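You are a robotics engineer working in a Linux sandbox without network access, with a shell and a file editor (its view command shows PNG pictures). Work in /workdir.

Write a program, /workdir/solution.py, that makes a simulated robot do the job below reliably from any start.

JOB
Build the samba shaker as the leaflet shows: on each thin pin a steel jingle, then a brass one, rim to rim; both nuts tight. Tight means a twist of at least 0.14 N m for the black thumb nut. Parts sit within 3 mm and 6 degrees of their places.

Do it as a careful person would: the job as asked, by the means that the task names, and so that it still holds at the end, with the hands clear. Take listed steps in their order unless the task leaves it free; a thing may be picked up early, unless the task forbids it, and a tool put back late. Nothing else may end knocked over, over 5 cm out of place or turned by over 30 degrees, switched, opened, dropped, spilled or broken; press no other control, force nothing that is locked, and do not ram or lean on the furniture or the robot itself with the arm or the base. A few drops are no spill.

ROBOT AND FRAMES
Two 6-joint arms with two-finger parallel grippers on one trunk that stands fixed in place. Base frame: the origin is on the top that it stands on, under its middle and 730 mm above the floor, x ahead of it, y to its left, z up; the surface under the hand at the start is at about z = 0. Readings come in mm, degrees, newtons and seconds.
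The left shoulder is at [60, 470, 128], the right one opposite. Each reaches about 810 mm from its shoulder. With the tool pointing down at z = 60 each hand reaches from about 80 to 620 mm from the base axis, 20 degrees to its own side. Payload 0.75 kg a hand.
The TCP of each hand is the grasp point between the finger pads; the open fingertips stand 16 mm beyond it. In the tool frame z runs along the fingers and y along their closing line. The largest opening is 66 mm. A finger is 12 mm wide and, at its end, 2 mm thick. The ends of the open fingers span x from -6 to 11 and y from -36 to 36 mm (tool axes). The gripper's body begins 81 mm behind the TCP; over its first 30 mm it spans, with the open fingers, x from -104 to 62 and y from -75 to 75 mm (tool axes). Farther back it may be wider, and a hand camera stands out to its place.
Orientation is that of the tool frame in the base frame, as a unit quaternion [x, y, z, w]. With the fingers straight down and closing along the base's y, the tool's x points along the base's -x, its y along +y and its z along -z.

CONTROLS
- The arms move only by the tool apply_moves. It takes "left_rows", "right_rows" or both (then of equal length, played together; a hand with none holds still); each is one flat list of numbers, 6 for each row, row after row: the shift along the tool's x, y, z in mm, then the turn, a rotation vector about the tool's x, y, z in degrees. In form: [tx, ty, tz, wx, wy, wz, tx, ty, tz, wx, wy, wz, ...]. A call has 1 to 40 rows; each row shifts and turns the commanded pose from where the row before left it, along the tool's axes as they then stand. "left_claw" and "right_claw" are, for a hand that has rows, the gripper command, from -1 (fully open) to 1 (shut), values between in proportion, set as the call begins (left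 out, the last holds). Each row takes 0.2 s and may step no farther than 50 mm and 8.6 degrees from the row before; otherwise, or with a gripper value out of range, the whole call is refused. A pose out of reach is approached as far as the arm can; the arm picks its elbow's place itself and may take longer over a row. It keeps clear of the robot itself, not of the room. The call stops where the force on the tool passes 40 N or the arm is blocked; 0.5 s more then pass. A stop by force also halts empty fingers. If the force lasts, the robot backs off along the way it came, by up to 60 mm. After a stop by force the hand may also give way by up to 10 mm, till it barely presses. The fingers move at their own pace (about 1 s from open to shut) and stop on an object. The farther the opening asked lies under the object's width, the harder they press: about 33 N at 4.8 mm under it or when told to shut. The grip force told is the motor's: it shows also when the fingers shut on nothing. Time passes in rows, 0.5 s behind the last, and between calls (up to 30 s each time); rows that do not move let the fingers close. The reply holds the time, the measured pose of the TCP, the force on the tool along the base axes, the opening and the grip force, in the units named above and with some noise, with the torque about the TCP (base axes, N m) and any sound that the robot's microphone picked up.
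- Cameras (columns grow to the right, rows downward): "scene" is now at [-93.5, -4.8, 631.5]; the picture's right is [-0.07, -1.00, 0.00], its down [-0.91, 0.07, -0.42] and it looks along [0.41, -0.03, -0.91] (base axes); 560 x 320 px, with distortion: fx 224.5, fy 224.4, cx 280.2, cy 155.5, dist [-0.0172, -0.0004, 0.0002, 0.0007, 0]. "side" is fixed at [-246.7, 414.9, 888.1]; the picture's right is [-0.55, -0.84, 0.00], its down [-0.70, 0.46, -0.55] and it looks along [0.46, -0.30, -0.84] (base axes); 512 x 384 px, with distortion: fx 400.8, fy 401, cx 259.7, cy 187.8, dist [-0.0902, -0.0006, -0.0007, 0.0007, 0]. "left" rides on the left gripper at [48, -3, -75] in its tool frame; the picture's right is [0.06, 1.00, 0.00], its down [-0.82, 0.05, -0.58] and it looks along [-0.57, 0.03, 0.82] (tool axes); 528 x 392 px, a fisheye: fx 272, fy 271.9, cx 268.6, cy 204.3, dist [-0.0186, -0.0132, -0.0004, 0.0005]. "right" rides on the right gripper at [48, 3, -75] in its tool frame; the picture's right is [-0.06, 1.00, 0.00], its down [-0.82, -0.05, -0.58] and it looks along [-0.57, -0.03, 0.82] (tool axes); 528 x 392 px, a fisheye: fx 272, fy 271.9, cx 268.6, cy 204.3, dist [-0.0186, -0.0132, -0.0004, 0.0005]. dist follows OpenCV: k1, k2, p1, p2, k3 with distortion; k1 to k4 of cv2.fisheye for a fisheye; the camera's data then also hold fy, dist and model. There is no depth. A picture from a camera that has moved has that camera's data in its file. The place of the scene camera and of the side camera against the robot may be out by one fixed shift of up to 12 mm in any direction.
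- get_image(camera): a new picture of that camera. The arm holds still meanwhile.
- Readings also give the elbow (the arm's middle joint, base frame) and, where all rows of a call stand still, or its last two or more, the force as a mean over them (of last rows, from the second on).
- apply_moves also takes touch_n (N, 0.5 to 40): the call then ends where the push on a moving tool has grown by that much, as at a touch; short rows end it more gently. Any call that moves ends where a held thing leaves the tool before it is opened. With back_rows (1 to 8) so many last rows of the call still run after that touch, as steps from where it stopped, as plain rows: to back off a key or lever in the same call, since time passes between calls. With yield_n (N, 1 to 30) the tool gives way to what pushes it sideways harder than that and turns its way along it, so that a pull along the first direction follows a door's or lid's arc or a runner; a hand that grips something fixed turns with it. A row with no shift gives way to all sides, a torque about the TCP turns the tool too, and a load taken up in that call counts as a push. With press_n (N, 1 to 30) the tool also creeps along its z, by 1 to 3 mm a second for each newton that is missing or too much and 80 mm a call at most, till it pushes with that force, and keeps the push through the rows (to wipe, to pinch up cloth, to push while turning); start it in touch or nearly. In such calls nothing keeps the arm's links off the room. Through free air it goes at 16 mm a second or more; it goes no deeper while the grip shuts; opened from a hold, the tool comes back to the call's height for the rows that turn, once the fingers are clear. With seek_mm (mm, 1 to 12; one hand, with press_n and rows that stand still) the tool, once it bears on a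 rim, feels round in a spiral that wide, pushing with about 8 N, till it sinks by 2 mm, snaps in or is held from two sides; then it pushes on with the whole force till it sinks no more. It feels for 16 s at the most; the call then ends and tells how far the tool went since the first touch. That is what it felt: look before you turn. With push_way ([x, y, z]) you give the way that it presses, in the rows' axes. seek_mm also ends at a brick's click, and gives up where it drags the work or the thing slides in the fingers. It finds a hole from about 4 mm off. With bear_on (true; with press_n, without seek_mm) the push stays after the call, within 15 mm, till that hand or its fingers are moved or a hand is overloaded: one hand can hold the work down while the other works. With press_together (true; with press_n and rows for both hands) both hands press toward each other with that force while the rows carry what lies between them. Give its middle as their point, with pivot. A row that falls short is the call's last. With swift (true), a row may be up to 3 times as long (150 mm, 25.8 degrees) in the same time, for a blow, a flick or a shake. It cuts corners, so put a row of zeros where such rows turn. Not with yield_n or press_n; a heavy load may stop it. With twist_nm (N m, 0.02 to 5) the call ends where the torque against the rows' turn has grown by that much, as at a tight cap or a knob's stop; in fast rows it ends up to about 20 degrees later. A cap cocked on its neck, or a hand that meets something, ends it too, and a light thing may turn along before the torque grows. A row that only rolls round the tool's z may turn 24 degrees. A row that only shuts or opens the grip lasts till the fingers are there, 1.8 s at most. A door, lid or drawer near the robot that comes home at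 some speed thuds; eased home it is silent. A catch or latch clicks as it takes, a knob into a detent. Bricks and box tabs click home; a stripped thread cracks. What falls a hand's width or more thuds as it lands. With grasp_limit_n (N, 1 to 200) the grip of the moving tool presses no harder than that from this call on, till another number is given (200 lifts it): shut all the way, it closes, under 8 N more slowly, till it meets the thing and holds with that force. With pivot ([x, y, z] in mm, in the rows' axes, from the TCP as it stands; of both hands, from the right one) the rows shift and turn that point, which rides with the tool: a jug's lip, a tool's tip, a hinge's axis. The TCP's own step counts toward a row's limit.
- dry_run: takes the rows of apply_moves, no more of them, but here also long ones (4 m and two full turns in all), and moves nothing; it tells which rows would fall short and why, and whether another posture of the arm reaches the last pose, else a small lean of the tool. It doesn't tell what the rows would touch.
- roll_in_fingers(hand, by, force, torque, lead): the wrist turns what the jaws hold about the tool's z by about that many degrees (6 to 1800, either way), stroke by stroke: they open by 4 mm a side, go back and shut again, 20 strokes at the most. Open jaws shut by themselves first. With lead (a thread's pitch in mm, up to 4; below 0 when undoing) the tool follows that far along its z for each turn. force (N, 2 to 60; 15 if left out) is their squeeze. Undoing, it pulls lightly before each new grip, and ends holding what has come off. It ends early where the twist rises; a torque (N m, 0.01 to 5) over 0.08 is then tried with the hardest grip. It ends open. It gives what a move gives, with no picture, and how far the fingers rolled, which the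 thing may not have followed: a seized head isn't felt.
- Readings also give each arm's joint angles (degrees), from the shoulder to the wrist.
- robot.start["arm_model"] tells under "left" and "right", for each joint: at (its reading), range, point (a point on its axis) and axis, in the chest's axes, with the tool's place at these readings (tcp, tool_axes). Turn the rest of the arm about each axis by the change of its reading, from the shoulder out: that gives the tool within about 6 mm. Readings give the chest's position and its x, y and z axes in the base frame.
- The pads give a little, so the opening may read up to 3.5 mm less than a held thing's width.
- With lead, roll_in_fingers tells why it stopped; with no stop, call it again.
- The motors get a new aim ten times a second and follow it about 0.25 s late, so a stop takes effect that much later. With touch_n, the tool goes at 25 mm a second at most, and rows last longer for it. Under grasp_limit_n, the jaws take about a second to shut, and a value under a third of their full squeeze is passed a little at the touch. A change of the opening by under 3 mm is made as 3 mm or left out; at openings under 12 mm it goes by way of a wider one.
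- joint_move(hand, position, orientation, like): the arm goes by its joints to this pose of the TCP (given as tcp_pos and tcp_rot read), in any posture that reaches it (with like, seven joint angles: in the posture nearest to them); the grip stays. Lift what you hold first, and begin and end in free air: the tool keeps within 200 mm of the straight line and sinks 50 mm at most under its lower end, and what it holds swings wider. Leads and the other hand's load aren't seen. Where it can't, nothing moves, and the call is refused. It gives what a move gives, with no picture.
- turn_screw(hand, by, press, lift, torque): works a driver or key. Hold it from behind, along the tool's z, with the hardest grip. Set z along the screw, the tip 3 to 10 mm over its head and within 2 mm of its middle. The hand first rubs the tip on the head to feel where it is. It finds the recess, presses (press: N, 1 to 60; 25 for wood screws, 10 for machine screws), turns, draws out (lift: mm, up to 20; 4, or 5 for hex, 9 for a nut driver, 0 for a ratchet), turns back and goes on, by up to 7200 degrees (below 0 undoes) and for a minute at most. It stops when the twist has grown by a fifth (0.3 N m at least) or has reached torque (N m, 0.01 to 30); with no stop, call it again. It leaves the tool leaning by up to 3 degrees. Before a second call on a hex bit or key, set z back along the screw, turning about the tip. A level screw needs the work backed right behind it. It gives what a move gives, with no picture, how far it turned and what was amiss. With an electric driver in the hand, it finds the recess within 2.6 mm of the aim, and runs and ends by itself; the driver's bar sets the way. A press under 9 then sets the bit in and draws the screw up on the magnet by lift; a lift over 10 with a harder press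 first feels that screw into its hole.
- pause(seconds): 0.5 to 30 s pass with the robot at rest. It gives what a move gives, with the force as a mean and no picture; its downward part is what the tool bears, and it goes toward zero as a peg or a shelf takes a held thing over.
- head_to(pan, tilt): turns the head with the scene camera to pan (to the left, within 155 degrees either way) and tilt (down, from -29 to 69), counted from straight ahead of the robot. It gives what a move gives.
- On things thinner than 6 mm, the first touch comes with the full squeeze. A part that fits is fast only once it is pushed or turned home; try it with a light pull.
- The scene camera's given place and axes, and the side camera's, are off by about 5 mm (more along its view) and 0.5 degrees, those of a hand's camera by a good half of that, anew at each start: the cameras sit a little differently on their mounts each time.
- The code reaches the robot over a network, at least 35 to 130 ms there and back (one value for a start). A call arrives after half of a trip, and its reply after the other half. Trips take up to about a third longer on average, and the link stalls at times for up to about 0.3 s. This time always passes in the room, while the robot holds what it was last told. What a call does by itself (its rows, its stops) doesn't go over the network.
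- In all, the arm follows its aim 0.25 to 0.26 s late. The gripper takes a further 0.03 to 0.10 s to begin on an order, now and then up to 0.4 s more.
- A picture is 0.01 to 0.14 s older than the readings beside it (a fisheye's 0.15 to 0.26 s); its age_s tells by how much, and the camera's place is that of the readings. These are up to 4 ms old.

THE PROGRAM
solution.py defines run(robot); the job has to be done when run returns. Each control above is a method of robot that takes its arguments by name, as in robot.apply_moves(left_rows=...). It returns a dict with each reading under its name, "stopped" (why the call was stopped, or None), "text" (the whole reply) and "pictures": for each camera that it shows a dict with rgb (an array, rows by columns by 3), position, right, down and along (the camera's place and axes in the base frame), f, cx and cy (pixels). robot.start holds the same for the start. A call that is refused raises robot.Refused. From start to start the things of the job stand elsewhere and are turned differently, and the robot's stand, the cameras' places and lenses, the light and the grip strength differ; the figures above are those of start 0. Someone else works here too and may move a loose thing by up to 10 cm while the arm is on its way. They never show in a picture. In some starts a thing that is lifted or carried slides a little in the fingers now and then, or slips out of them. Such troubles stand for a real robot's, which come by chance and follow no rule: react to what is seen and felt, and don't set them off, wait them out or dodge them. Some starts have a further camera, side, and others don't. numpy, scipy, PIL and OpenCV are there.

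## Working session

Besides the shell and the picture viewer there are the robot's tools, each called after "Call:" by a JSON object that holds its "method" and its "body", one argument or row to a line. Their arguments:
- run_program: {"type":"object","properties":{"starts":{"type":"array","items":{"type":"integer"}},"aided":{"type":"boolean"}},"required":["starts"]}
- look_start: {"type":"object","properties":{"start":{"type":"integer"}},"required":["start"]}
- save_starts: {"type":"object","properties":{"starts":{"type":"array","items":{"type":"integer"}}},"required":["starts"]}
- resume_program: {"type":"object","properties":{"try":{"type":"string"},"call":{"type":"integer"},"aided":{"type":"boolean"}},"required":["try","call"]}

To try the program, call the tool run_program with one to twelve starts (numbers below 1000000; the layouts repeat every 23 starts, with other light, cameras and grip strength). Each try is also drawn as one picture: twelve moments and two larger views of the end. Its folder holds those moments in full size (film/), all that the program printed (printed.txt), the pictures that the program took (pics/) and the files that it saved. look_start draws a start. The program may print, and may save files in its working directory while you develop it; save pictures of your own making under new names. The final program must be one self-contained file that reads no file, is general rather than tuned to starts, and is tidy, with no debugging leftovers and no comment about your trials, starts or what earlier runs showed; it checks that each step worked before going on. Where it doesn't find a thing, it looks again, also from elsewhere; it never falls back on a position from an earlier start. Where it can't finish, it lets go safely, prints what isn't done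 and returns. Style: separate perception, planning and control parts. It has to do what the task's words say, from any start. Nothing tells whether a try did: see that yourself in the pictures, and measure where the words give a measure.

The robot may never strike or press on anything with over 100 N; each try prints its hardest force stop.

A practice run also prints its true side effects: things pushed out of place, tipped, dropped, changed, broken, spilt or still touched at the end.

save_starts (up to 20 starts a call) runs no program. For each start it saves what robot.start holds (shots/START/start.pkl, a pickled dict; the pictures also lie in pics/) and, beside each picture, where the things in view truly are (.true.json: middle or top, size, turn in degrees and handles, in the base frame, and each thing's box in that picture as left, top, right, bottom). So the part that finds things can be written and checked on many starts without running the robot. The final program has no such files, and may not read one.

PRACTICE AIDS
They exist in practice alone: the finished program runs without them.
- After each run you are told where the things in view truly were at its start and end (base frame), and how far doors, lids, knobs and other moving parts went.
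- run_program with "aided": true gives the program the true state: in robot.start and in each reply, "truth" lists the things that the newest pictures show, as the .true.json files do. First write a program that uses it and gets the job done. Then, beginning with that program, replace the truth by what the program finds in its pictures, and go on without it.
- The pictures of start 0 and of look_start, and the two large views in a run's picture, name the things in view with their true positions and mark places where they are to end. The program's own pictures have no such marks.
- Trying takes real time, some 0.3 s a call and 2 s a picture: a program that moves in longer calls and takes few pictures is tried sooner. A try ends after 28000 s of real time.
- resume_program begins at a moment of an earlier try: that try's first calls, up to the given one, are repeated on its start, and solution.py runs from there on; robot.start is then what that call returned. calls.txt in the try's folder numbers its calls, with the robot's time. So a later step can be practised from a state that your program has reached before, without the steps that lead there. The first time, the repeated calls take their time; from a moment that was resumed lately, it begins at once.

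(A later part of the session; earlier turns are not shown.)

```bash
cd /workdir && cat src/e_plan.py src/f_arm.py src/g_job.py
```

```text
# ======================================================================================
# PLANNING: grasps, clearances and routes
# ======================================================================================

TOOL_DOWN = np.diag([-1.0, 1.0, -1.0])
REACH = 586.0
CLEAR_HEIGHT = 84.0
TILTS = np.radians([0, 7, 13, 19, 25])


class Grip:
    """Where a kind of part is gripped: at which height, by which point of the tool, and how wide."""

    def __init__(self, height, tool_point, width, opening):
        self.height, self.tool_point = height, np.array(tool_point, float)
        self.width, self.opening = width, opening


GRIPS = {STEEL: Grip(4.5, (3.5, 0, 10.5), 46, 60), BRASS: Grip(2.5, (3.5, 0, 11.5), 46, 60),
         SPACER: Grip(21, (3.5, 0, 9), 16, 34), RAIL: Grip(5, (4, 0, 12.5), 36, 54),
         NUT: Grip(14.5, (0, 0, 10), 22, 40)}


def tool_pose(point, heading, tilt=0.0, tool_point=(0, 0, 0)):
    """The tool over a point, its camera looking along heading and its fingers leaning that way."""
    rotation = turn(UP * heading) @ turn((0, -tilt, 0)) @ TOOL_DOWN
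    return pose(point - rotation @ tool_point, rotation)


def grasp_pose(kind, where, heading, tilt):
    """The tool's pose for gripping a part, with the fingertips just off the table at the lowest."""
    grip = GRIPS[kind]
    tool = tool_pose(where[:3, 3] + UP * grip.height, heading, tilt, grip.tool_point)
    lowest = place(tool, [(-1, 0, FINGERTIP), (9, 0, FINGERTIP)])[:, 2].min()
    return shifted(tool, UP * max(0, 1.2 - lowest))


def hand_points(opening):
    """Points on the surface of the fingers, the gripper's body and the wrist, in the tool frame."""
    points = []
    for back in (0, 4, 9, 15, 22, 30, 38, 47, 57, 68, 80):
        for x in np.linspace(-1 - 0.35 * back, 9 + 0.19 * back, 3 + back // 20):
            for y in opening / 2 + np.linspace(0, 2 + 0.45 * back, 2 + back // 20):
                points += [(x, y, FINGERTIP - back), (x, -y, FINGERTIP - back)]
    for z in (-81, -111):
        points += [(x, y, z) for x in np.linspace(-45, 45, 4) for y in np.linspace(-75, 75, 7)]
        points += [(x, y, z) for x in (-104, -75, 64) for y in (-30, 0, 30)]
    points += [(68, y, -68) for y in (-22, 0, 22)]
    return np.vstack([points, lathe((50, -150), (45, -210))[::6]])


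class Room:
    """What stands in the hands' way, as convex bodies."""

    NORMALS = unit(np.vstack([lathe((1, 0))[::3], lathe((1, 0.51), (1, -0.3))[::6], [UP]]))
    ROBOT = [lathe((48, 0), (45, 55)), np.vstack([lathe((28, 0)), lathe((28, 560)) - (170, 0, 0)])] + [
        lathe(*profile) + (60, y, 0) for y in (-470, 470) for profile in (((112, 0), (112, 15)), ((62, 0), (62, 150)))]

    def __init__(self, things):
        bodies = [(np.eye(4), vertices) for vertices in self.ROBOT]
        for thing in things:
            where = thing.pose
            bodies += [(where, shape.vertices) for shape in [thing.kind.shape] + thing.kind.extras]
        self.bodies = [(inverse(where), (vertices @ self.NORMALS.T).max(0)) for where, vertices in bodies]

    def clearance(self, points):
        """The least distance of each set of points (the last but one axis) from everything."""
        least = np.full(points.shape[:-2], 99.0)
        flat = points.reshape(-1, 3)
        middle = flat.mean(0)
        radius = np.linalg.norm(flat - middle, axis=1).max()
        for local, extents in self.bodies:
            if (place(local, middle) @ self.NORMALS.T - extents).max() < radius + 30:
                least = np.minimum(least, (place(local, points) @ self.NORMALS.T - extents).max(-1).min(-1))
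        return least


def within_reach(chain, tool):
    span = place(tool, (0, 0, -chain.WRIST)) - chain.shoulder
    return np.linalg.norm(span) < REACH and np.hypot(*span[:2]) > 105


def outward(chain, point):
    """The heading from an arm's shoulder to a point."""
    return float(np.arctan2(*(point - chain.shoulder)[1::-1]))


def carry_pose(tool, kind=None, hold=None):
    """The pose straight over a tool pose at which the fingers and their load clear everything."""
    lowest = place(tool, (4, 0, FINGERTIP + 3))[2]
    if kind is not None:
        lowest = min(lowest, (tool @ hold)[2, 3])
    return shifted(tool, UP * max(0, CLEAR_HEIGHT - lowest))


def best_grasp(chain, room, kind, where, tilt, opening):
    """The cost and heading of the best way to hold a part at a place; the cost may be infinite."""
    natural = outward(chain, where[:3, 3])
    headings = yaw_of(where) + np.array([0, np.pi]) if kind.period else natural + np.radians(np.arange(-135, 136, 15))
    options = []
    for heading in headings:
        tool = grasp_pose(kind, where, heading, tilt)
        roll = abs(wrapped(heading - natural))
        if roll < 2.6 and within_reach(chain, carry_pose(tool, kind, inverse(tool) @ where)):
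            options.append((roll, heading, tool))
    if not options:
        return np.inf, natural
    points = hand_points(opening)
    clearances = room.clearance(np.array([place(tool, points) for _, _, tool in options]))
    costs = [roll + 0.15 * max(0, 9 - gap) ** 2 + (np.inf if gap < -3 else 0)
             for (roll, _, _), gap in zip(options, clearances)]
    return min(costs), options[int(np.argmin(costs))][1]


class Transfer:
    """One arm's way of taking a part from one place to another."""

    def __init__(self, cost=np.inf, arm=None, tilt=0.0, take=0.0, give=0.0, target=None):
        self.cost, self.arm, self.tilt, self.target = cost, arm, tilt, target
        self.take_heading, self.give_heading = take, give


def plan_transfer(arms, room, kind, source, target, tilts=TILTS):
    best, grip = Transfer(), GRIPS[kind]
    for arm, tilt in itertools.product(arms, tilts):
        strain = sum(np.linalg.norm(p[:3, 3] - arm.chain.shoulder) for p in (source, target)) / 400
        base = strain + (tilt / 0.22) ** 2
        if base < best.cost:
            giving, give = best_grasp(arm.chain, room, kind, target, tilt, grip.width + 8)
            taking, take = best_grasp(arm.chain, room, kind, source, tilt, grip.opening) if giving < np.inf else (0, 0)
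            if base + taking + giving < best.cost:
                best = Transfer(base + taking + giving, arm, tilt, take, give, target)
    return best


def plan_relay(arms, room, kind, source, target, tilts):
    """The first of two transfers that take a part to its place by way of a spot on the table."""
    spots = np.mgrid[70:470:20, -160:161:20, 0:1].reshape(3, -1).T.astype(float)
    gaps = room.clearance(spots[:, None] + lathe((kind.width / 2, 1), (kind.width / 2, kind.height))[::4])
    spans = np.max([np.linalg.norm(spots - arm.chain.shoulder * (1, 1, 0), axis=1) for arm in arms], 0)
    ranks = np.maximum(spans, 520) + 4 * np.maximum(0, 35 - gaps) + np.where(gaps < 12, np.inf, 0)
    best = Transfer()
    for index in np.argsort(ranks)[:6]:
        spot = flat_pose(*spots[index, :2], yaw_of(source))
        first = plan_transfer(arms, room, kind, source, spot)
        first.cost += plan_transfer(arms, room, kind, spot, target, tilts).cost + 0.1 * max(0, 30 - gaps[index])
        if first.cost < best.cost:
            best = first
    return best


def plan_route(chain, room, start, goal, points):
    """Postures from start to a goal pose, drawn in and raised as far as the room asks for."""
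    end = chain.posture(goal)
    first = chain.true_tool(start)
    count = int(max(np.linalg.norm(goal[:3, 3] - first[:3, 3]) / 30, abs(end - start).max() / 0.1,
                    abs(end - start)[[0, 5]].sum() / 0.11, abs(end - start)[0] * 550 / 34)) + 1
    shares = np.arange(1, count + 1) / count
    guesses = [start + share * (end - start) for share in shares]
    best = None
    for pull, lift in ((0, 0), (0, 40), (50, 30), (110, 60)):
        tools = []
        for share, joints in zip(shares, guesses):
            tool, bulge = chain.true_tool(joints), min(1, 3 * share, 3 - 3 * share)
            tool[2, 3] = first[2, 3] + share * (goal[2, 3] - first[2, 3]) + lift * bulge
            inward = (chain.shoulder - tool[:3, 3]) * (1, 1, 0)
            tools.append(shifted(tool, unit(inward) * bulge * np.clip(np.linalg.norm(inward) - 200, 0, pull)))
        gaps = [room.clearance(place(tool, points)) for tool in tools]
        score = min(min(gaps), 12) - 20 * (lift > 0 and not all(within_reach(chain, t) for t in tools[:-1]))
        if best is None or score > best[0] + 1:
            best = score, tools
        if score >= min(12, gaps[-1] - 1):
            break
    return [chain.solve(tool, joints, chain.true_tool) for tool, joints in zip(best[1], guesses)]


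# ======================================================================================
# CONTROL: one arm, moved in its true pose with the joints' friction made up for
# ======================================================================================


class Arm:
    PLAY = np.radians([0.28, 0.5, 0.45, 0.15, 0.15, 0.35])

    def __init__(self, robot, side, estimate):
        self.robot, self.side, self.estimate = robot, side, estimate
        self.chain = Chain(estimate, robot.start, side)
        self.eye = None
        self.load, self.hold = None, None
        self.note(robot.start)
        self.command, self.lead, self.slack = self.joints, np.zeros(6), np.zeros(6)
        self.in_step = False

    def note(self, reply):
        """Takes the readings of a reply."""
        def read(name):
            return reply[f"{self.side}_{name}"]

        self.reading = pose(read("tcp_pos"), Rotation.from_quat(read("tcp_rot")).as_matrix())
        self.joints = self.chain.solve(self.reading, np.radians(read("joint angles"))[Chain.JOINTS])
        self.opening, self.force = read("grip_width"), np.array(read("contact_force"))
        self.reply = reply
        return reply

    @property
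    def tool(self):
        return self.chain.true_tool(self.joints)

    def look(self):
        """A view from the hand's camera, taken once the arm is at rest."""
        for _ in range(3):
            data = self.robot.get_image(camera=self.side)["pictures"][self.side]
            if self.eye is None:
                self.eye = HandEye(self.estimate, self.chain, self.side, self.reading, data)
            before, view = self.tool, self.eye.view(data, self.joints, self.opening)
            self.joints = view.joints
            if np.linalg.norm(self.tool[:3, 3] - before[:3, 3]) < 1.0:
                break
        return view

    def send(self, rows, opening=None, **options):
        options[f"{self.side}_rows"] = [float(v) for row in rows for v in np.r_[row[:3], np.degrees(row[3:])]]
        if opening is not None:
            options[f"{self.side}_claw"] = float(np.clip(1 - opening / 33, -1, 1))
        return self.note(self.robot.apply_moves(**options))

    def drive(self, postures, free=True, **options):
        """Moves through postures; `free` tells that nothing is touched on the way."""
        rows, last = [], self.joints
        for joints in postures:
            self.slack = np.where(abs(joints - last) > 1e-4, np.sign(joints - last) * self.PLAY, self.slack)
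            command, last = joints + self.lead + self.slack, joints
            step = step_between(self.chain.forward(self.command), self.chain.forward(command))
            count = int(max(np.linalg.norm(step[:3]) / 45, np.linalg.norm(step[3:]) / 0.135)) + 1
            tools = [self.chain.forward(c) for c in np.linspace(self.command, command, count + 1)]
            rows += [step_between(a, b) for a, b in zip(tools, tools[1:])]
            self.command = command
        for first in range(0, len(rows), 40):
            reply = self.send(rows[first:first + 40], **options)
            if reply["stopped"]:
                self.lose_step()
                return False
        if free:
            self.lead = np.clip(self.command - self.joints - self.slack, -0.04, 0.04)
        return True

    def lose_step(self):
        """Notes that the robot has changed the commanded pose by itself."""
        self.command, self.in_step = self.joints, False

    def regain_step(self):
        """Sets the commanded pose anew, in free air."""
        if not self.in_step:
            self.command, self.lead, self.slack = self.joints, np.zeros(6), np.zeros(6)
            tool = self.chain.forward(self.command)
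            self.note(self.robot.joint_move(hand=self.side, position=[float(v) for v in tool[:3, 3]],
                                            orientation=[float(v) for v in Rotation.from_matrix(tool[:3, :3]).as_quat()]))
            self.lead, self.in_step = self.command - self.joints, True

    def line(self, goal, pace=25.0, **options):
        """Moves straight to a pose, by about `pace` mm a row."""
        start, joints, postures = self.tool, self.joints, []
        step = step_between(start, goal)
        count = int(max(np.linalg.norm(step[:3]) / pace, np.linalg.norm(step[3:]) / 0.1)) + 1
        for share in np.arange(1, count + 1) / count:
            joints = self.chain.solve(stepped(start, share * step), joints, self.chain.true_tool)
            postures.append(joints)
        return self.drive(postures, **options)

    def travel(self, room, goal, **options):
        """Rises clear of the things on the table and swings round to a pose."""
        self.rise()
        points = hand_points(self.opening)
        if self.load is not None:
            points = np.vstack([points, place(self.hold, self.load.kind.shape.vertices[::4])])
        return self.drive(plan_route(self.chain, room, self.joints, goal, points), **options)

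    def rise(self):
        above = carry_pose(self.tool, self.load and self.load.kind, self.hold)
        if above[2, 3] > self.tool[2, 3] + 6:
            self.line(above)
        self.regain_step()

    def settle(self, goal, point=(0, 0, 0), tolerance=0.5, height_tolerance=1.2, yaw_tolerance=0.02, tries=9):
        """Works a point of the tool onto its place in a goal pose, with the large joints and the roll."""
        limits = np.array([tolerance, height_tolerance, yaw_tolerance])
        stuck = np.zeros(6, bool)
        for _ in range(tries):
            tool = self.tool
            miss = np.r_[place(goal, point) - place(tool, point), turn_vector(goal[:3, :3] @ tool[:3, :3].T)[2]]
            if (np.array([np.hypot(*miss[:2]), abs(miss[2]), abs(miss[3])]) < limits).all():
                return True
            jacobian = self.chain.jacobian(self.joints)
            spins = tool[:3, :3] @ jacobian[3:]
            slopes = np.vstack([tool[:3, :3] @ jacobian[:3] + np.cross(spins.T, tool[:3, :3] @ point).T, spins[2]])
            change, used = np.zeros(6), [0, 1, 2, 5]
            change[used] = np.linalg.solve(slopes[:, used], miss)
            change[(abs(slopes * change) < 0.6 * limits[[0, 0, 1, 2], None]).all(0)] = 0
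            change = np.where(stuck, np.sign(change) * np.maximum(abs(change), 0.002), change)
            before = self.joints
            if not self.drive([before + change]):
                return False
            stuck = (change != 0) & ((self.joints - before) * np.sign(change) < 0.0005)
        return False

    def set_opening(self, opening, **options):
        self.send([np.zeros(6)], opening, **options)


# ======================================================================================
# THE JOB
# ======================================================================================


class Unfinished(Exception):
    """A step of the job that can't be done."""


class Seat:
    """A part's place on the frame."""

    def __init__(self, kind, along, level):
        self.kind, self.along, self.level = kind, along, level
        self.pin_top = STUD_TOP if along in STUDS or kind is RAIL else PIN_TOP
        self.part = None

    def __str__(self):
        return f"{self.kind.name} at {self.along:+.0f} mm along the frame"


class Job:
    def __init__(self, robot):
        self.robot, self.world = robot, World()
        self.arms = [Arm(robot, side, self.world.estimate) for side in ("left", "right")]
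        self.seats = ([Seat(STEEL, x, BAR_TOP) for x in THIN_PINS] + [Seat(BRASS, x, BAR_TOP + 7) for x in THIN_PINS]
                      + [Seat(SPACER, x, BAR_TOP) for x in (0.0,) + STUDS] + [Seat(RAIL, 0.0, 42.0)]
                      + [Seat(NUT, x, 52.0) for x in STUDS])
        self.active = list(self.arms)

    def room(self, without=None):
        return Room([t for t in self.world.things if t is not without])

    def seat_pose(self, seat):
        return self.world.frame.pose @ flat_pose(seat.along, 0, z=seat.level)

    def park(self, arm):
        if arm in self.active:
            heading = np.sign(arm.chain.shoulder[1]) * 0.6
            point = place(flat_pose(*arm.chain.shoulder[:2], heading), (225, 0, 260))
            arm.travel(self.room(), tool_pose(point, heading))
            self.active.remove(arm)

    def use(self, arm):
        """Clears the table for one arm."""
        for other in self.arms:
            if other is not arm:
                self.park(other)
        self.active = [arm]

    def overview(self):
        for arm in self.arms:
            self.park(arm)
        view = self.world.fixed_view("scene", self.robot.get_image(camera="scene")["pictures"]["scene"])
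        self.world.survey(view)
        return view

    def calibrate(self):
        self.robot.head_to(pan=0, tilt=62)
        for arm in self.arms:
            arm.line(shifted(arm.tool, np.array([-40, 0, max(0, 270 - arm.tool[2, 3])])), opening=66)
        scene, views = self.overview(), []
        for arm in self.arms:
            self.use(arm)
            near = min((place(self.world.frame.pose, (x, 0, 0)) for x in (-150, 150)),
                       key=lambda p: np.linalg.norm(p - arm.chain.shoulder))
            heading = outward(arm.chain, near)
            span = np.linalg.norm((near - arm.chain.shoulder)[:2])
            for more, height, roll, tilt in ((-20, 200, 0.0, 0.0), (20, 150, 1.3, 0.0), (60, 130, -1.3, 0.0), (90, 120, 0.0, 0.2)):
                point = place(flat_pose(*arm.chain.shoulder[:2], heading), (np.clip(span + more, 220, 520), 0, height))
                arm.travel(self.room(), tool_pose(point, heading + roll, tilt))
                view = arm.look()
                if not any(a is arm for a, _ in views):
                    arm.eye.measure_fingers(view, arm.opening)
                self.world.refresh(view)
                views.append((arm, view))
        self.world.estimate.doubt_all()
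        self.world.refresh(scene)
        for index, (arm, view) in enumerate(views):
            arm.chain.arrive(view.joints)
            if index % 4 == 0:
                arm.eye.measure_fingers(view, arm.opening)
            self.world.refresh(view)

    def look(self, arm):
        view = arm.look()
        if arm.load is not None:
            fit = arm.eye.measure_load(view, arm.load.kind.shape, arm.hold, (2, 1, 2, 0.03, 0.05, 0.03), arm.opening)
            self.last_hold = fit
            if fit.support > 0.5:
                arm.hold = fit.pose
            view.riders.append((arm.load.kind.shape, lambda: arm.chain.true_tool(view.joints) @ arm.hold))
        self.world.refresh(view)
        return view

    def plan(self, seat):
        target = self.seat_pose(seat)
        tilts = TILTS[:1] if seat.kind is NUT else TILTS
        spare = [t for t in self.world.things if t.kind is seat.kind and t.parent is not self.world.frame]
        plans = [(plan_transfer(self.arms, self.room(t), t.kind, t.pose, target, tilts), t) for t in spare]
        if min(p.cost for p, _ in plans) == np.inf:
            plans = [(plan_relay(self.arms, self.room(t), t.kind, t.pose, target, tilts), t) for t in spare]
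        return min(plans, key=lambda entry: entry[0].cost)

    def pick(self, transfer, part):
        arm, grip = transfer.arm, GRIPS[part.kind]

        def grasp():
            heading = transfer.take_heading
            if part.kind.period:
                heading += wrapped(yaw_of(part.pose) - heading, np.pi)
            return grasp_pose(part.kind, part.pose, heading, transfer.tilt)

        self.use(arm)
        arm.travel(self.room(), carry_pose(grasp()), opening=grip.opening)
        if not self.world.measure(self.look(arm), part):
            return False
        arm.line(shifted(grasp(), UP * (part.kind.height + 14)))
        if not self.world.measure(self.look(arm), part):
            return False
        arm.line(shifted(grasp(), UP * 6), 10)
        arm.settle(shifted(grasp(), UP * 6), grip.tool_point, 1.0, 2.0)
        arm.line(shifted(grasp(), UP * 1), 5)
        arm.settle(grasp(), grip.tool_point, 0.8, 0.9)
        arm.hold = inverse(arm.tool) @ part.pose
        arm.hold[1, 3] = 0
        arm.set_opening(0)
        if abs(arm.opening - grip.width + 1.5) > 3.5:
            arm.set_opening(grip.opening)
            return False
        arm.load, part.held, part.known = part, True, False
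        arm.rise()
        self.look(arm)
        return True

    def held_pose(self, transfer, where):
        """The tool's pose that brings the held part upright to a place."""
        arm = transfer.arm
        tool = tool_pose(np.zeros(3), transfer.give_heading, transfer.tilt)
        part = tool @ arm.hold
        axis = np.cross(part[:3, 2], UP)
        rotation = turn(unit(axis) * np.arcsin(np.linalg.norm(axis))) @ tool[:3, :3]
        if arm.load.kind.period:
            rotation = turn(UP * wrapped(yaw_of(where) - yaw_of(rotation @ arm.hold[:3, :3]), np.pi)) @ rotation
        return pose(where[:3, 3] - rotation @ arm.hold[:3, 3], rotation)

    def release(self, arm):
        part = arm.load
        arm.set_opening(GRIPS[part.kind].width + 8)
        arm.load, part.held = None, False
        return part

    def put_down(self, transfer):
        arm = transfer.arm
        arm.travel(self.room(), carry_pose(self.held_pose(transfer, transfer.target), arm.load.kind, arm.hold))
        self.look(arm)
        goal = self.held_pose(transfer, transfer.target)
        lowest = min(0, place(goal, [(-1, 0, FINGERTIP), (9, 0, FINGERTIP)])[:, 2].min())
        arm.line(shifted(goal, UP * (10 - lowest)), 15)
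        arm.line(shifted(goal, UP * (2 - lowest)), 4)
        arm.settle(shifted(goal, UP * (1 - lowest)), arm.hold[:3, 3], 3, 1)
        where = arm.tool @ arm.hold
        self.release(arm).put(*where[:2, 3], yaw_of(where), sigma=3)
        arm.rise()

    def mount(self, transfer, seat):
        arm = transfer.arm

        def above(height):
            return self.held_pose(transfer, shifted(self.seat_pose(seat), UP * (height - seat.level)))

        arm.travel(self.room(), above(CLEAR_HEIGHT))
        self.look(arm)
        for attempt in range(5):
            arm.line(above(seat.pin_top + 12), 12)
            self.look(arm)
            arm.line(above(seat.pin_top + 5), 4)
            arm.settle(above(seat.pin_top + 4), arm.hold[:3, 3], 0.45, 1.5, 0.003 if seat.kind is RAIL else 0.03)
            depth = seat.pin_top - (7 if seat.kind is BRASS else 0) - 8
            arm.line(above(depth), 3, free=False)
            if (arm.tool @ arm.hold)[2, 3] < depth + 4:
                break
            self.world.estimate.loosen(self.world.frame, (1, 1, 0.006))
        else:
            raise Unfinished(seat)
        goal = above(seat.level + 4)
        arm.line(goal, 6, free=False)
        seat.part = self.release(arm)
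        seat.part.put(seat.along, 0, level=seat.level, parent=self.world.frame, sigma=0.6)
        self.world.estimate.loosen(self.world.frame, (1, 1, 0.006))
        arm.rise()
        return self.world.measure(self.look(arm), seat.part)

    def fill(self, seat):
        for _ in range(5):
            transfer, part = self.plan(seat)
            if transfer.cost == np.inf:
                break
            if not self.pick(transfer, part):
                self.overview()
            elif transfer.target[2, 3] < 1:
                self.put_down(transfer)
            else:
                self.mount(transfer, seat)
                return
        raise Unfinished(seat)

    def build(self):
        self.calibrate()
        for seat in self.seats[:12]:
            self.fill(seat)
        self.overview()


def run(robot):
    Job(robot).build()
```

```bash
cd /workdir && cat dev/hooks.py dev/replay.py dev/load.py dev/raw.py dev/m.py dev/draw.py dev/P.py dev/t4.py dev/build.sh; ls runs; ls runs/008_start0 | head -80; cat runs/008_start0/printed.txt | head -120
```

```text
# ---- development hooks
import pickle, time, sys, traceback, os
np.set_printoptions(precision=1, suppress=True, linewidth=220)
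class Rec:
    def __init__(s, robot): s.r=robot; s.start=robot.start; s.Refused=robot.Refused; s.n=0; s.t=0; s.log=[]
    def __getattr__(s, name):
        if name.startswith('__') or name=='r': raise AttributeError(name)
        def f(**kw):
            s.n+=1
            r=getattr(s.r,name)(**kw); s.t=r.get('t',s.t)
            if r.get('stopped'): say('   STOPPED',name,r['stopped'][:200])
            if 'sound' in r['text'].lower() or 'heard' in r['text'].lower(): say('   SOUND',[l for l in r['text'].split('\n') if 'sound' in l.lower() or 'heard' in l.lower()])
            if name in('roll_in_fingers',) or 'seek_mm' in kw or 'twist_nm' in kw: say('   TEXT',[l for l in r['text'].split('\n') if not l.startswith(('left_','right_','chest','head pan','t:'))])
            s.log.append((s.n,name,kw,{k:v for k,v in r.items() if k not in('pictures',)})); return r
        return f
REC=None
def say(*a): print('[%d]'%(REC.n if REC else 0),*a)
def wrap(cls,name,after=None,before=None):
    f0=getattr(cls,name)
    def f(self,*a,**k):
        c=before(self,*a,**k) if before else None
        r=f0(self,*a,**k)
        if after: after(self,r,c,*a,**k)
        return r
    setattr(cls,name,f)
def overlay(view,world,scale=2,extra=()):
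    p=view.aim(); im=cv2.resize(np.ascontiguousarray(p.rgb[...,::-1]).astype(np.uint8),None,fx=scale,fy=scale,interpolation=cv2.INTER_CUBIC)
    items=[(s,t.pose) for t in world.things if t.kind is not LEAFLET for s in [t.kind.shape]+t.kind.extras[2:]]+[(s,w()) for s,w in view.riders[2:]]+list(extra)
    for s,w in items:
        pts,_=s.edges(w,p.camera,0.02,True)
        for x,y in (p.pixels(pts)+.5)*scale-.5:
            if abs(x)<4000 and abs(y)<4000: cv2.circle(im,(int(x*16),int(y*16)),10,(255,0,255),-1,cv2.LINE_AA,4)
    return im
VIEWS=[]; NOTE=[]
def m_before(self,view,thing): self.last_fit=None; return thing.pose.copy()
def m_after(self,r,p0,view,thing):
    f=self.last_fit
    if r is not None and f is not None and view.joints is not None: NOTE.append('%s%s %.2f %s'%(thing.kind.name[:3],'' if r else '!!!',f.support,(f.pose[:3,3]-p0[:3,3]) if thing.kind is not BOARD else ''))
    if not thing.kind.period and view.joints is not None: say('   measure',NOTE[-1] if r is not None and NOTE else 'unseen'); NOTE.clear()
wrap(World,'measure',m_after,m_before)
def l_after(self,view,c,arm):
    h=''
    if arm.load is not None: f=self.last_hold; h='hold %.2f %s tilt %s'%(f.support,f.pose[:3,3],np.degrees(np.arcsin(f.pose[:2,2])))
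    say('   look',arm.side,'z %.0f'%arm.tool[2,3],h,' | '.join(NOTE)); NOTE.clear()
    cv2.imwrite('v%04d.jpg'%REC.n,overlay(view,self.world,1.5),[1,88])
    VIEWS.append(dict(n=REC.n,side=arm.side,camera=view.camera(),mount=arm.eye.mount(),opening=arm.opening,load=arm.load and arm.load.kind.name,hold=arm.hold,things=[(t.kind.name,t.pose) for t in self.world.things]))
wrap(Job,'look',l_after,lambda *a:NOTE.clear())
def s_after(self,r,n0,goal,point=(0,0,0),*a,**k): say('   settle',r,REC.n-n0,place(self.tool,point)-place(goal,point),'rot',np.degrees(turn_vector(self.tool[:3,:3]@goal[:3,:3].T)))
wrap(Arm,'settle',s_after,lambda *a,**k:REC.n)
def li_after(self,r,c,goal,*a,**k):
    if k.get('free') is False: say('   push',self.tool[:3,3]-goal[:3,3],'F',self.force)
wrap(Arm,'line',li_after)
wrap(Arm,'set_opening',lambda self,r,c,o,**k:say('   opening',o,'->',self.opening))
wrap(Job,'plan',lambda self,r,c,seat,*a:say('PLAN t=%.0f'%REC.t,seat,'cost %.1f'%r[0].cost,r[0].arm and r[0].arm.side,'tilt %.0f'%np.degrees(r[0].tilt),'from',r[1].pose[:3,3],'head %.0f %.0f'%tuple(np.degrees([r[0].take_heading,r[0].give_heading])),'to',r[0].target is not None and r[0].target[:3,3]))
def run(robot):
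    global REC
    REC=Rec(robot); job=Job(REC); t0=time.time()
    try: job.build()
    except Exception: traceback.print_exc(file=sys.stdout)
    say('END robot t %.0f real %.0f cpu %.0f'%(REC.t,time.time()-t0,time.process_time()), os.getcwd(), os.path.exists('/workdir/src'))
    pickle.dump(dict(views=VIEWS,log=REC.log),open('log.pkl','wb'))
exec(open('dev/P.py').read()); exec(open('dev/draw.py').read()); exec(open('dev/load.py').read())
run=sys.argv[1]; upto=int(sys.argv[2]); L=load_run(run); i=int(run.split('start')[1])
m0=World.measure; f0=Estimate.fuse; out=[]; S=[]
def fu(self,predict,keys,seen,A,b,floor):
    sp=self.spread(predict,keys)+floor; W=np.linalg.inv(np.linalg.inv(A+1e-6*np.eye(6))+sp); e=step_between(seen,predict())-np.linalg.solve(A+np.linalg.inv(sp)*.01,b); S.append(e@W@e)
    f0(self,predict,keys,seen,A,b,floor)
Estimate.fuse=fu
def m(self,view,thing,*a,**k):
    self.last_fit=None; p0=thing.pose.copy(); r=m0(self,view,thing,*a,**k); f=self.last_fit
    if f is not None and view.joints is not None:
        p=view.picture; pts,nr=thing.kind.shape.silhouette(f.pose,p.camera,.02); px,ac,T=edge_terms(p,pts,nr,f.pose); k=p.shows(px); e=(T@step_between(f.pose,p0))[k]
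        out.append('%s%s %.2f/%d %.1fpx chi%.0f'%(thing.kind.name[:3],'' if r else '!!!',f.support,f.shown,np.sqrt((e**2).mean()),S[-1] if r else -1))
    return r
World.measure=m
class Fake:
    def __init__(s): s.start=pickle.load(open(f'shots/{i}/start.pkl','rb')) if 'start' not in L else L['start']; s.k=0
    def __getattr__(s,name):
        def f(**kw):
            n,nm,kw0,r=L['log'][s.k]; s.k+=1; assert nm==name,(n,nm,name)
            if n>upto: raise StopIteration
            if name=='get_image': r=dict(r,pictures={kw0['camera']:data_of(L['files'][n])})
            return r
        return f
R=Fake(); job=Job(R)
r0=World.refresh
def rf(self,view):
    out.clear(); r0(self,view); print(R.k,' | '.join(out),self.estimate[self.frame]*[1,1,57.3],np.sqrt(np.diag(self.estimate.covariance))[self.estimate.slots[self.frame]][:2]); cv2.imwrite(f'view/r{R.k}.png',overlay(view,self,1))
World.refresh=rf
try: job.build()
except StopIteration: pass
w=job.world; print(errors(w,i))
for a in job.arms: print([np.round(w.estimate[k]*np.where(abs(w.estimate[k])<.15,57.3,1),2) for k in a.chain.keys[:3]+[a.eye.key]])
def load_run(run):
    L=pickle.load(open(run+'/log.pkl','rb')); files=sorted((f for f in glob.glob(run+'/pics/*.png') if not f.split('/')[-1].startswith('000_')),key=lambda f:int(f.split('/')[-1].split('_')[0]))
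    calls=[e for e in L['log'] if e[1]=='get_image']; assert len(calls)==len(files),(len(calls),len(files))
    L['files']={e[0]:f for e,f in zip(calls,files)}; return L
def data_of(f):
    d=json.load(open(f[:-3]+'json')); d['rgb']=cv2.imread(f)[...,::-1]; return d
"""raw.py run scale cols n[:crop]..."""
import sys,pickle,glob,json,cv2,os
exec(open('dev/load.py').read())
L=load_run(sys.argv[1]); a=[L['files'][int(s.split(':')[0])]+(':'+s.split(':')[1] if ':' in s else '') for s in sys.argv[4:]]
os.system('python3 dev/m.py m1 %s %s %s'%(sys.argv[2],sys.argv[3],' '.join(a)))
#!/usr/bin/env python3
"""montage: m.py out scale cols files..."""
import sys, cv2, numpy as np, os
out,scale,cols=sys.argv[1],float(sys.argv[2]),int(sys.argv[3])
ims=[]
for f in sys.argv[4:]:
    crop=None; rot=False
    if f.endswith('@'): rot=True; f=f[:-1]
    if ':' in f: f,c=f.split(':'); crop=[int(v) for v in c.split(',')]
    im=cv2.imread(f)
    if crop: im=im[crop[1]:crop[3],crop[0]:crop[2]]
    if rot: im=im[::-1,::-1]
    im=cv2.resize(im,None,fx=scale,fy=scale,interpolation=cv2.INTER_CUBIC)
    cv2.putText(im,os.path.basename(f)[:-4],(4,14),0,0.5,(255,0,255),1)
    ims.append(im)
h=max(i.shape[0] for i in ims); w=max(i.shape[1] for i in ims)
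rows=(len(ims)+cols-1)//cols
M=np.zeros((rows*h,cols*w,3),np.uint8)
for k,i in enumerate(ims): M[k//cols*h:k//cols*h+i.shape[0],k%cols*w:k%cols*w+i.shape[1]]=i
cv2.imwrite('view/'+out+'.png',M)
def overlay(view,world,scale=2,extra=()):
    p=view.aim(); im=cv2.resize(np.ascontiguousarray(p.rgb[...,::-1]).astype(np.uint8),None,fx=scale,fy=scale,interpolation=cv2.INTER_CUBIC)
    items=[(s,t.pose) for t in world.things for s in [t.kind.shape]+t.kind.extras]+[(s,w()) for s,w in view.riders]+list(extra)
    for s,w in items:
        pts,_=s.edges(w,p.camera,0.02,True)
        for x,y in (p.pixels(pts)+.5)*scale-.5:
            if abs(x)<4000 and abs(y)<4000: cv2.circle(im,(int(x*16),int(y*16)),12,(255,0,255),-1,cv2.LINE_AA,4)
    return im
def truth_of(i):
    seen={}
    for f in glob.glob(f'/workdir/shots/{i%23}/pics/*.true.json'):
        for t in json.load(open(f))['things']: seen[(t['name'],tuple(t['centre']))]=t
    return list(seen.values())
def errors(world,i):
    T=truth_of(i); out={}
    for t in world.everything[1:]:
        if not t.known: out.setdefault(t.kind.name,[]).append('MISSING'); continue
        c=[np.array(u['centre'][:2])-t.pose[:2,3] for u in T if t.kind.name in u['name']]
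        if c: out.setdefault(t.kind.name,[]).append(round(float(min(np.linalg.norm(c,axis=1))),1))
    return out
import sys,pickle,glob,json
for f in sorted(glob.glob('/workdir/src/[a-z]_*.py')): exec(compile(open(f).read(),f,'exec'))
np.set_printoptions(precision=2,suppress=True,linewidth=200)
exec(open('dev/P.py').read()); exec(open('dev/draw.py').read())
import time
rd=lambda r,h:pose(r[h+'_tcp_pos'],Rotation.from_quat(r[h+'_tcp_rot']).as_matrix())
m0=World.measure; f0=Estimate.fuse; out=[]; S=[]
def fu(self,predict,keys,seen,A,b,floor):
    sp=self.spread(predict,keys)+floor; W=np.linalg.inv(np.linalg.inv(A+1e-6*np.eye(6))+sp); e=step_between(seen,predict())-np.linalg.solve(A+np.linalg.inv(sp)*.01,b); S.append(e@W@e)
    f0(self,predict,keys,seen,A,b,floor)
Estimate.fuse=fu
def m(self,view,thing):
    self.last_fit=None; p0=thing.pose.copy(); r=m0(self,view,thing); f=self.last_fit
    if r is not None:
        p=view.picture; pts,nr=thing.kind.shape.silhouette(f.pose,p.camera,.02); px,ac,T=edge_terms(p,pts,nr,f.pose); k=p.shows(px); e=(T@step_between(f.pose,p0))[k]
        out.append('%s%s %.2f %.1fpx chi%.0f'%(thing.kind.name[:3],'' if r else '!!!',f.support,np.sqrt((e**2).mean()),S[-1] if r else -1))
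    return r
World.measure=m
for run in sys.argv[1:]:
  L=pickle.load(open(run+'/log.pkl','rb')); st=L[0]['r']; i=int(run.split('start')[1])
  w=World(); C={h:Chain(w.estimate,st,h) for h in('left','right')}; E={h:HandEye(w.estimate,C[h],h,rd(st,h),st['pictures'][h]) for h in C}
  n=0
  for e in L:
    if e['kind']!='pic': continue
    h=e['c']; d=e['r']['pictures'][h]; out.clear(); t=time.time()
    if h=='side': continue
    if h=='scene': v=w.fixed_view(h,d); w.survey(v); continue
    r=e['last']; v=E[h].view(d,np.radians(r[h+'_joint angles'])[Chain.JOINTS],r[h+'_grip_width'])
    if n%26<1: E[h].measure_fingers(v,r[h+'_grip_width'])
    w.refresh(v)
    if n%26<5 or n%4==0: print(n,h,' | '.join(out)[:330])
    n+=1
  print(errors(w,i))
#!/bin/bash
cd /workdir; cat src/[a-z]_*.py > solution.py; for f in "$@"; do cat dev/$f.py >> solution.py; done; python3 -m py_compile solution.py && wc -l solution.py
003_start0
004_start0
005_start1
005_start10
006_start10
007_start0
007_start1
007_start10
007_start11
007_start2
007_start3
007_start4
007_start5
007_start6
007_start7
007_start8
007_start9
008_start0
calls.txt
film
film.png
log.pkl
pics
printed.txt
solution.py
v0029.jpg
v0031.jpg
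v0037.jpg
v0039.jpg
v0041.jpg
v0048.jpg
v0058.jpg
v0061.jpg
v0063.jpg
v0072.jpg
v0074.jpg
v0076.jpg
v0091.jpg
v0094.jpg
v0096.jpg
v0102.jpg
v0104.jpg
v0106.jpg
v0112.jpg
v0114.jpg
v0116.jpg
v0122.jpg
v0124.jpg
v0126.jpg
v0141.jpg
v0144.jpg
v0147.jpg
v0156.jpg
v0158.jpg
v0160.jpg
v0171.jpg
v0183.jpg
v0189.jpg
v0196.jpg
[26] PLAN t=64 steel jingle at -95 mm along the frame cost 2.3 left tilt 0 from [256.5 344.6  24. ] head -33 -78 to [174.4 -64.6  12. ]
[29]    look left z 108  fra 0.65 [-17.5  -5.9 -10.7] | peg 0.78 
[29]    measure ste 0.88 [-0.3  0.9 -1.4]
[31]    look left z 62  peg 0.97 
[31]    measure ste 0.82 [ 0.9  0.3 -0.9]
[32]    settle True 0 [ 0.7  0.7 -0.8] rot [-0.2 -0.   0.3]
[34]    settle True 1 [ 0.7 -0.1  0.3] rot [0.3 0.  0.4]
[35]    opening 0 -> 44.2
[37]    look left z 103 hold 0.67 [ 3.3  0.  12.4] tilt [-1.  1.] fra 0.88 [-0.  -7.9 -1.1] | peg 0.91 
[39]    look left z 93 hold 0.71 [ 1.7  0.3 13.7] tilt [-1.   0.8] fra 0.92 [ 1.2  2.  -5.5] | rai 1.00 [-6.3  0.2 -0.3] | peg 1.00 
[41]    look left z 74 hold 0.78 [ 3.   0.3 12. ] tilt [ 3.5 -0.4] fra 0.95 [ 0.4  0.4 -2. ] | rai 1.00 [-2.2 -2.   1.6] | peg 0.95 
[45]    settle True 3 [ 0.3 -0.3  1.3] rot [-0.7 -0.2 -0.5]
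[46]    push [ 0.  -0.5 12.3] F [-0.2  8.3 15. ]
[48]    look left z 67 hold 0.62 [3.  0.5 9.8] tilt [10.1 -4. ] fra 0.92 [-0.3  0.1 -0.5] | rai 1.00 [-0.9 -0.6  2.3] | peg 0.98 
[51]    STOPPED apply_moves stopped in row 1 (left hand): the held thing left the tool; the commanded pose is now the measured one
[51]    settle False 2 [  0.8   8.6 -21.3] rot [ 0.7 -0.1  0.6]
[52]    push [  1.   11.1 -11.3] F [-0.5  1.7  0.3]
[53]    push [0.8 6.1 5.1] F [-1.4  9.2 10.8]
[54]    opening 54 -> 53.4
[58]    look left z 71  fra!!! 0.03 [-2.1 -0.2 -0.2] | rai 1.00 [-2.1 -1.3  0.3] | peg 0.87 
[58]    measure ste!!! 0.12 [ 1.9 -4.5  0.7]
[58] PLAN t=106 steel jingle at -40 mm along the frame cost 2.3 left tilt 0 from [259.3 268.5  24. ] head -45 -79 to [159.8 -29.4  12. ]
[61]    look left z 111  fra!!! 0.42 [ 1.7 -0.6 -1.4] | rai 0.76 [2.8 8.6 0.6] | peg 0.83 
[61]    measure ste 0.94 [-0.6  0.1 -0.3]
[63]    look left z 59  fra!!! 0.29 [ 0.3  0.1 -6.6] | rai 0.81 [-1.1 -2.1 -0.3] | peg 0.94 
[63]    measure ste 0.87 [ 0.7  0.  -0.8]
[66]    settle True 2 [0.1 0.2 0. ] rot [-0.3  0.1  0.6]
[69]    settle True 2 [ 0.  -0.1 -0.5] rot [ 0.3  0.2 -0.8]
[70]    opening 0 -> 44.8
[72]    look left z 103 hold 0.70 [ 2.6  0.1 12.8] tilt [-0.5  1.8] fra!!! 0.43 [ 0.8  8.6 -2.1] | peg 0.99 
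[74]    look left z 93 hold 0.71 [ 1.5 -0.3 13.6] tilt [-0.4 -1.9] fra!!! 0.04 [-3.3 -0.4 -0.2] | rai 1.00 [0.1 0.2 1.8] | peg 0.86 
[76]    look left z 77 hold 0.76 [ 1.3 -0.3 13.9] tilt [-0.2 -1.9] fra!!! 0.03 [-4.8 -0.4  0. ] | rai 0.88 [-2.2  0.2 -0.6] | peg 0.92 
[86]    settle False 9 [-0.6 -1.5  2.6] rot [-0.8  0.  -0.6]
[87]    push [2.1 0.9 1.4] F [-0.1 -0.4  1.5]
[88]    push [-0.3  0.1  1.9] F [ 1.2 -0.9  2.8]
[89]    opening 54 -> 53.8
[91]    look left z 99  fra!!! 0.11 [-5.  19.3 -0.7] | rai 1.00 [1.9 0.4 3.5] | peg 0.92 
[91]    measure ste 0.87 [-0.4  0.8  0.9]
[91] PLAN t=140 steel jingle at +40 mm along the frame cost 2.2 left tilt 0 from [323.8 360.   24. ] head -23 -92 to [156.5  51.3  12. ]
[94]    look left z 110  rai 0.93 [-4.3 -1.8  0.6] | peg 0.73 
[94]    measure ste 0.84 [-0.6  0.  -0.8]
[96]    look left z 62  rai 0.96 [-0.   0.2 -0.1] | peg 0.84 
[96]    measure ste 0.88 [-0.2 -0.7 -0.1]
[97]    settle True 0 [-0.5  0.7 -0.5] rot [ 0.2  0.2 -0.1]
[99]    settle True 1 [-0.4  0.2 -0. ] rot [-0.1  0.2  0.3]
[100]    opening 0 -> 45.1
[102]    look left z 103 hold 0.77 [-0.2 -0.4 15.1] tilt [ 2.5 -2.8] rai 0.93 [-0.4 -2.   2.5] | peg 0.87 
[104]    look left z 97 hold 0.62 [-0.6  0.3 14.7] tilt [ 1.2 -0.1] fra 0.86 [ 9.8  1.1 -0.1] | rai 0.89 [-2.6 -0.4  0.1] | peg 0.89 
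[106]    look left z 75 hold 0.70 [-0.1  0.2 14.3] tilt [-0.6  1.1] fra 0.96 [ 1.7 20.7 -0.4] | rai 0.89 [0.9 0.5 1.9] | peg 0.87 
[107]    settle True 0 [ 0.2 -0.1 -0.1] rot [ 0.2  0.1 -0.3]
[108]    push [-0.7  0.1  2.5] F [ 0.3 -1.5  1. ]
[109]    push [-0.5 -0.4  3.3] F [ 0.1 -1.   2.1]
[110]    opening 54 -> 54.1
[112]    look left z 103  fra 0.86 [-0.8 -2.2  0.7] | rai 1.00 [1.1 0.1 2.2] | peg 0.93 
[112]    measure ste 0.87 [ 0.8  1.9 -0.3]
[112] PLAN t=164 steel jingle at +95 mm along the frame cost 2.1 left tilt 0 from [333.9 283.   24. ] head -34 -88 to [160.9 129.8  12. ]
[114]    look left z 107  fra 0.89 [ 4.8  0.3 -4.4] | rai 0.84 [ 0.3  1.1 -0.3] | peg 0.78 
[114]    measure ste 0.77 [ 0.8  0.9 -0.4]
[116]    look left z 62  rai 0.76 [-1.8 -0.  -0.7] | peg 0.78 
[116]    measure ste 0.82 [-0.3 -0.3 -1.2]
[117]    settle True 0 [-0.2 -0.5 -1.8] rot [-0.2  0.2  0.2]
[119]    settle True 1 [-0.7 -0.1 -0.1] rot [0.  0.1 0. ]
[120]    opening 0 -> 43.8
[122]    look left z 100 hold 0.84 [ 2.   0.1 12.5] tilt [1.  0.1] fra 1.00 [-3.6 -0.6  1.1] | rai 0.85 [-1.2 -2.5  1.8] | peg 0.70 
[124]    look left z 98 hold 0.83 [ 0.5  0.3 13.5] tilt [0.  0.3] fra 0.85 [-7.3  1.  -0.2] | rai 0.91 [-1.5  1.   0.7] | peg 0.93 
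[126]    look left z 76 hold 0.68 [ 0.5  0.2 13.8] tilt [-0.2  0.8] fra 0.89 [1.8 0.3 0. ] | rai 0.90 [-0.2  0.9  0.8] | peg 1.00 
[136]    settle False 9 [ 0.2 -0.1 -0.2] rot [-0.  -0.   0.1]
[137]    push [0.8 0.7 1.6] F [-0.5 -0.8  1.1]
[138]    push [-1.3  0.8  1.1] F [ 1.6 -0.2  1.5]
[139]    opening 54 -> 53.8
[141]    look left z 102  fra 0.89 [0.5 2.  0.6] | rai 0.92 [1.  1.2 1.4] | peg 0.98 
[141]    measure ste 0.94 [-0.9  0.5 -0.7]
[141] PLAN t=192 brass jingle at -95 mm along the frame cost 6.3 right tilt 0 from [ 236.8 -288.    19. ] head 46 74 to [175.6 -57.5  19. ]
[144]    look right z 105  rai 0.97 [-4.1 -2.8 -5.7] | peg 0.95 
[144]    measure bra 0.72 [ 1.3  0.8 -0. ]
[147]    look right z 55  rai 0.94 [ 4.4 -2.2  1.5] | peg 0.95 
[147]    measure bra 0.77 [-0.7 -0.5  1. ]
[148]    settle True 0 [-0.7 -0.6 -1.3] rot [ 0.1 -0.1  0.1]
[152]    settle True 3 [-0.2 -0.   0.4] rot [-0.  -0.  -0.1]
[153]    opening 0 -> 43.8
[156]    look right z 102 hold 0.74 [ 1.5 -0.2 14.1] tilt [ 1.4 -0.1] peg 0.94 
[158]    look right z 98 hold 0.91 [ 1.6 -0.1 14.4] tilt [3.  0.9] fra 0.94 [-0.8  3.9 -0.1] | rai 0.98 [-4.6  3.4 -1. ] | peg 0.95  | peg 0.93 
[160]    look right z 75 hold 0.89 [ 1.7 -0.1 14.4] tilt [3.1 1.1] fra 0.84 [ 4.2 -2.9 -0.4] | rai 0.83 [ 1.4 -4.1  1. ] | peg 0.97  | peg 1.00 
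[168]    settle True 7 [ 0.2 -0.4 -1.2] rot [-0.1  0.3  0.1]
[169]    push [0.9 0.1 8.2] F [-0.5 -2.4 14.5]
[171]    look right z 74 hold 0.18 [-5.5 -3.6  8.9] tilt [-0.   0.3] fra 0.89 [ 0.1 -4.4  1.2] | rai 0.90 [ 2.2 -0.9  1.3] | peg 1.00  | peg 0.97 
[180]    settle True 8 [0.  0.2 1.4] rot [0.1 0.1 0.2]
[181]    push [1.9 2.8 6.6] F [-0.2  1.   9.5]
[183]    look right z 75 hold 0.18 [-5.5 -3.6  8.9] tilt [-0.   0.3] fra 0.93 [-0.5 -2.   0.8] | rai 0.91 [-0.4 -0.5  0.6] | peg 1.00  | peg 1.00 
[186]    settle True 2 [ 0.1  0.  -0.3] rot [-0.1 -0.2  0.3]
[187]    push [-0.2  0.8  7.7] F [-0.2 -1.1 12.6]
[189]    look right z 76 hold 0.18 [-5.4 -3.6  9. ] tilt [-0.   0.2] fra 0.90 [ 0.5 -0.5  0.4] | rai 0.89 [ 0.  -0.1  0.4] | peg 0.97  | peg 1.00 
[193]    settle True 3 [-0.1  0.2 -0.3] rot [ 0.3 -0.1  0.3]
[194]    push [-0.1  0.8  7.7] F [-0.2 -1.1 14.7]
[196]    look right z 76 hold 0.18 [-5.4 -3.7  9. ] tilt [-0.   0.1] fra 0.92 [-0.5 -0.3  0.3] | rai 0.89 [-0.5 -0.2  0.2] | peg 0.97  | peg 1.00 
[202]    settle True 5 [ 0.1 -0.4 -0.5] rot [ 0.1 -0.1  0.3]
[203]    push [0.2 0.5 6.9] F [ 0.5  1.  12.8]
Traceback (most recent call last):
  File "solution.py", line 1370, in run
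    try: job.build()
         ~~~~~~~~~^^
  File "solution.py", line 1305, in build
    self.fill(seat)
    ~~~~~~~~~^^^^^^
  File "solution.py", line 1298, in fill
    self.mount(transfer, seat)
    ~~~~~~~~~~^^^^^^^^^^^^^^^^
  File "solution.py", line 1279, in mount
    raise Unfinished(seat)
<run_path>.Unfinished: brass jingle at -95 mm along the frame
[203] END robot t 258 real 221 cpu 18 /workdir/runs/008_start0 True
```

View /workdir/start0/pics/000_scene.png

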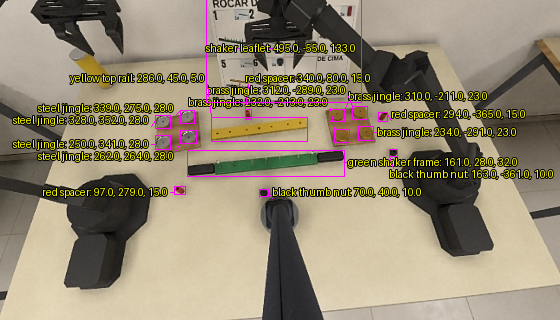

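```bash
cd /workdir && python3 dev/raw.py runs/008_start0 1.5 2 41 106 126 160
```

```text
(no output)
```

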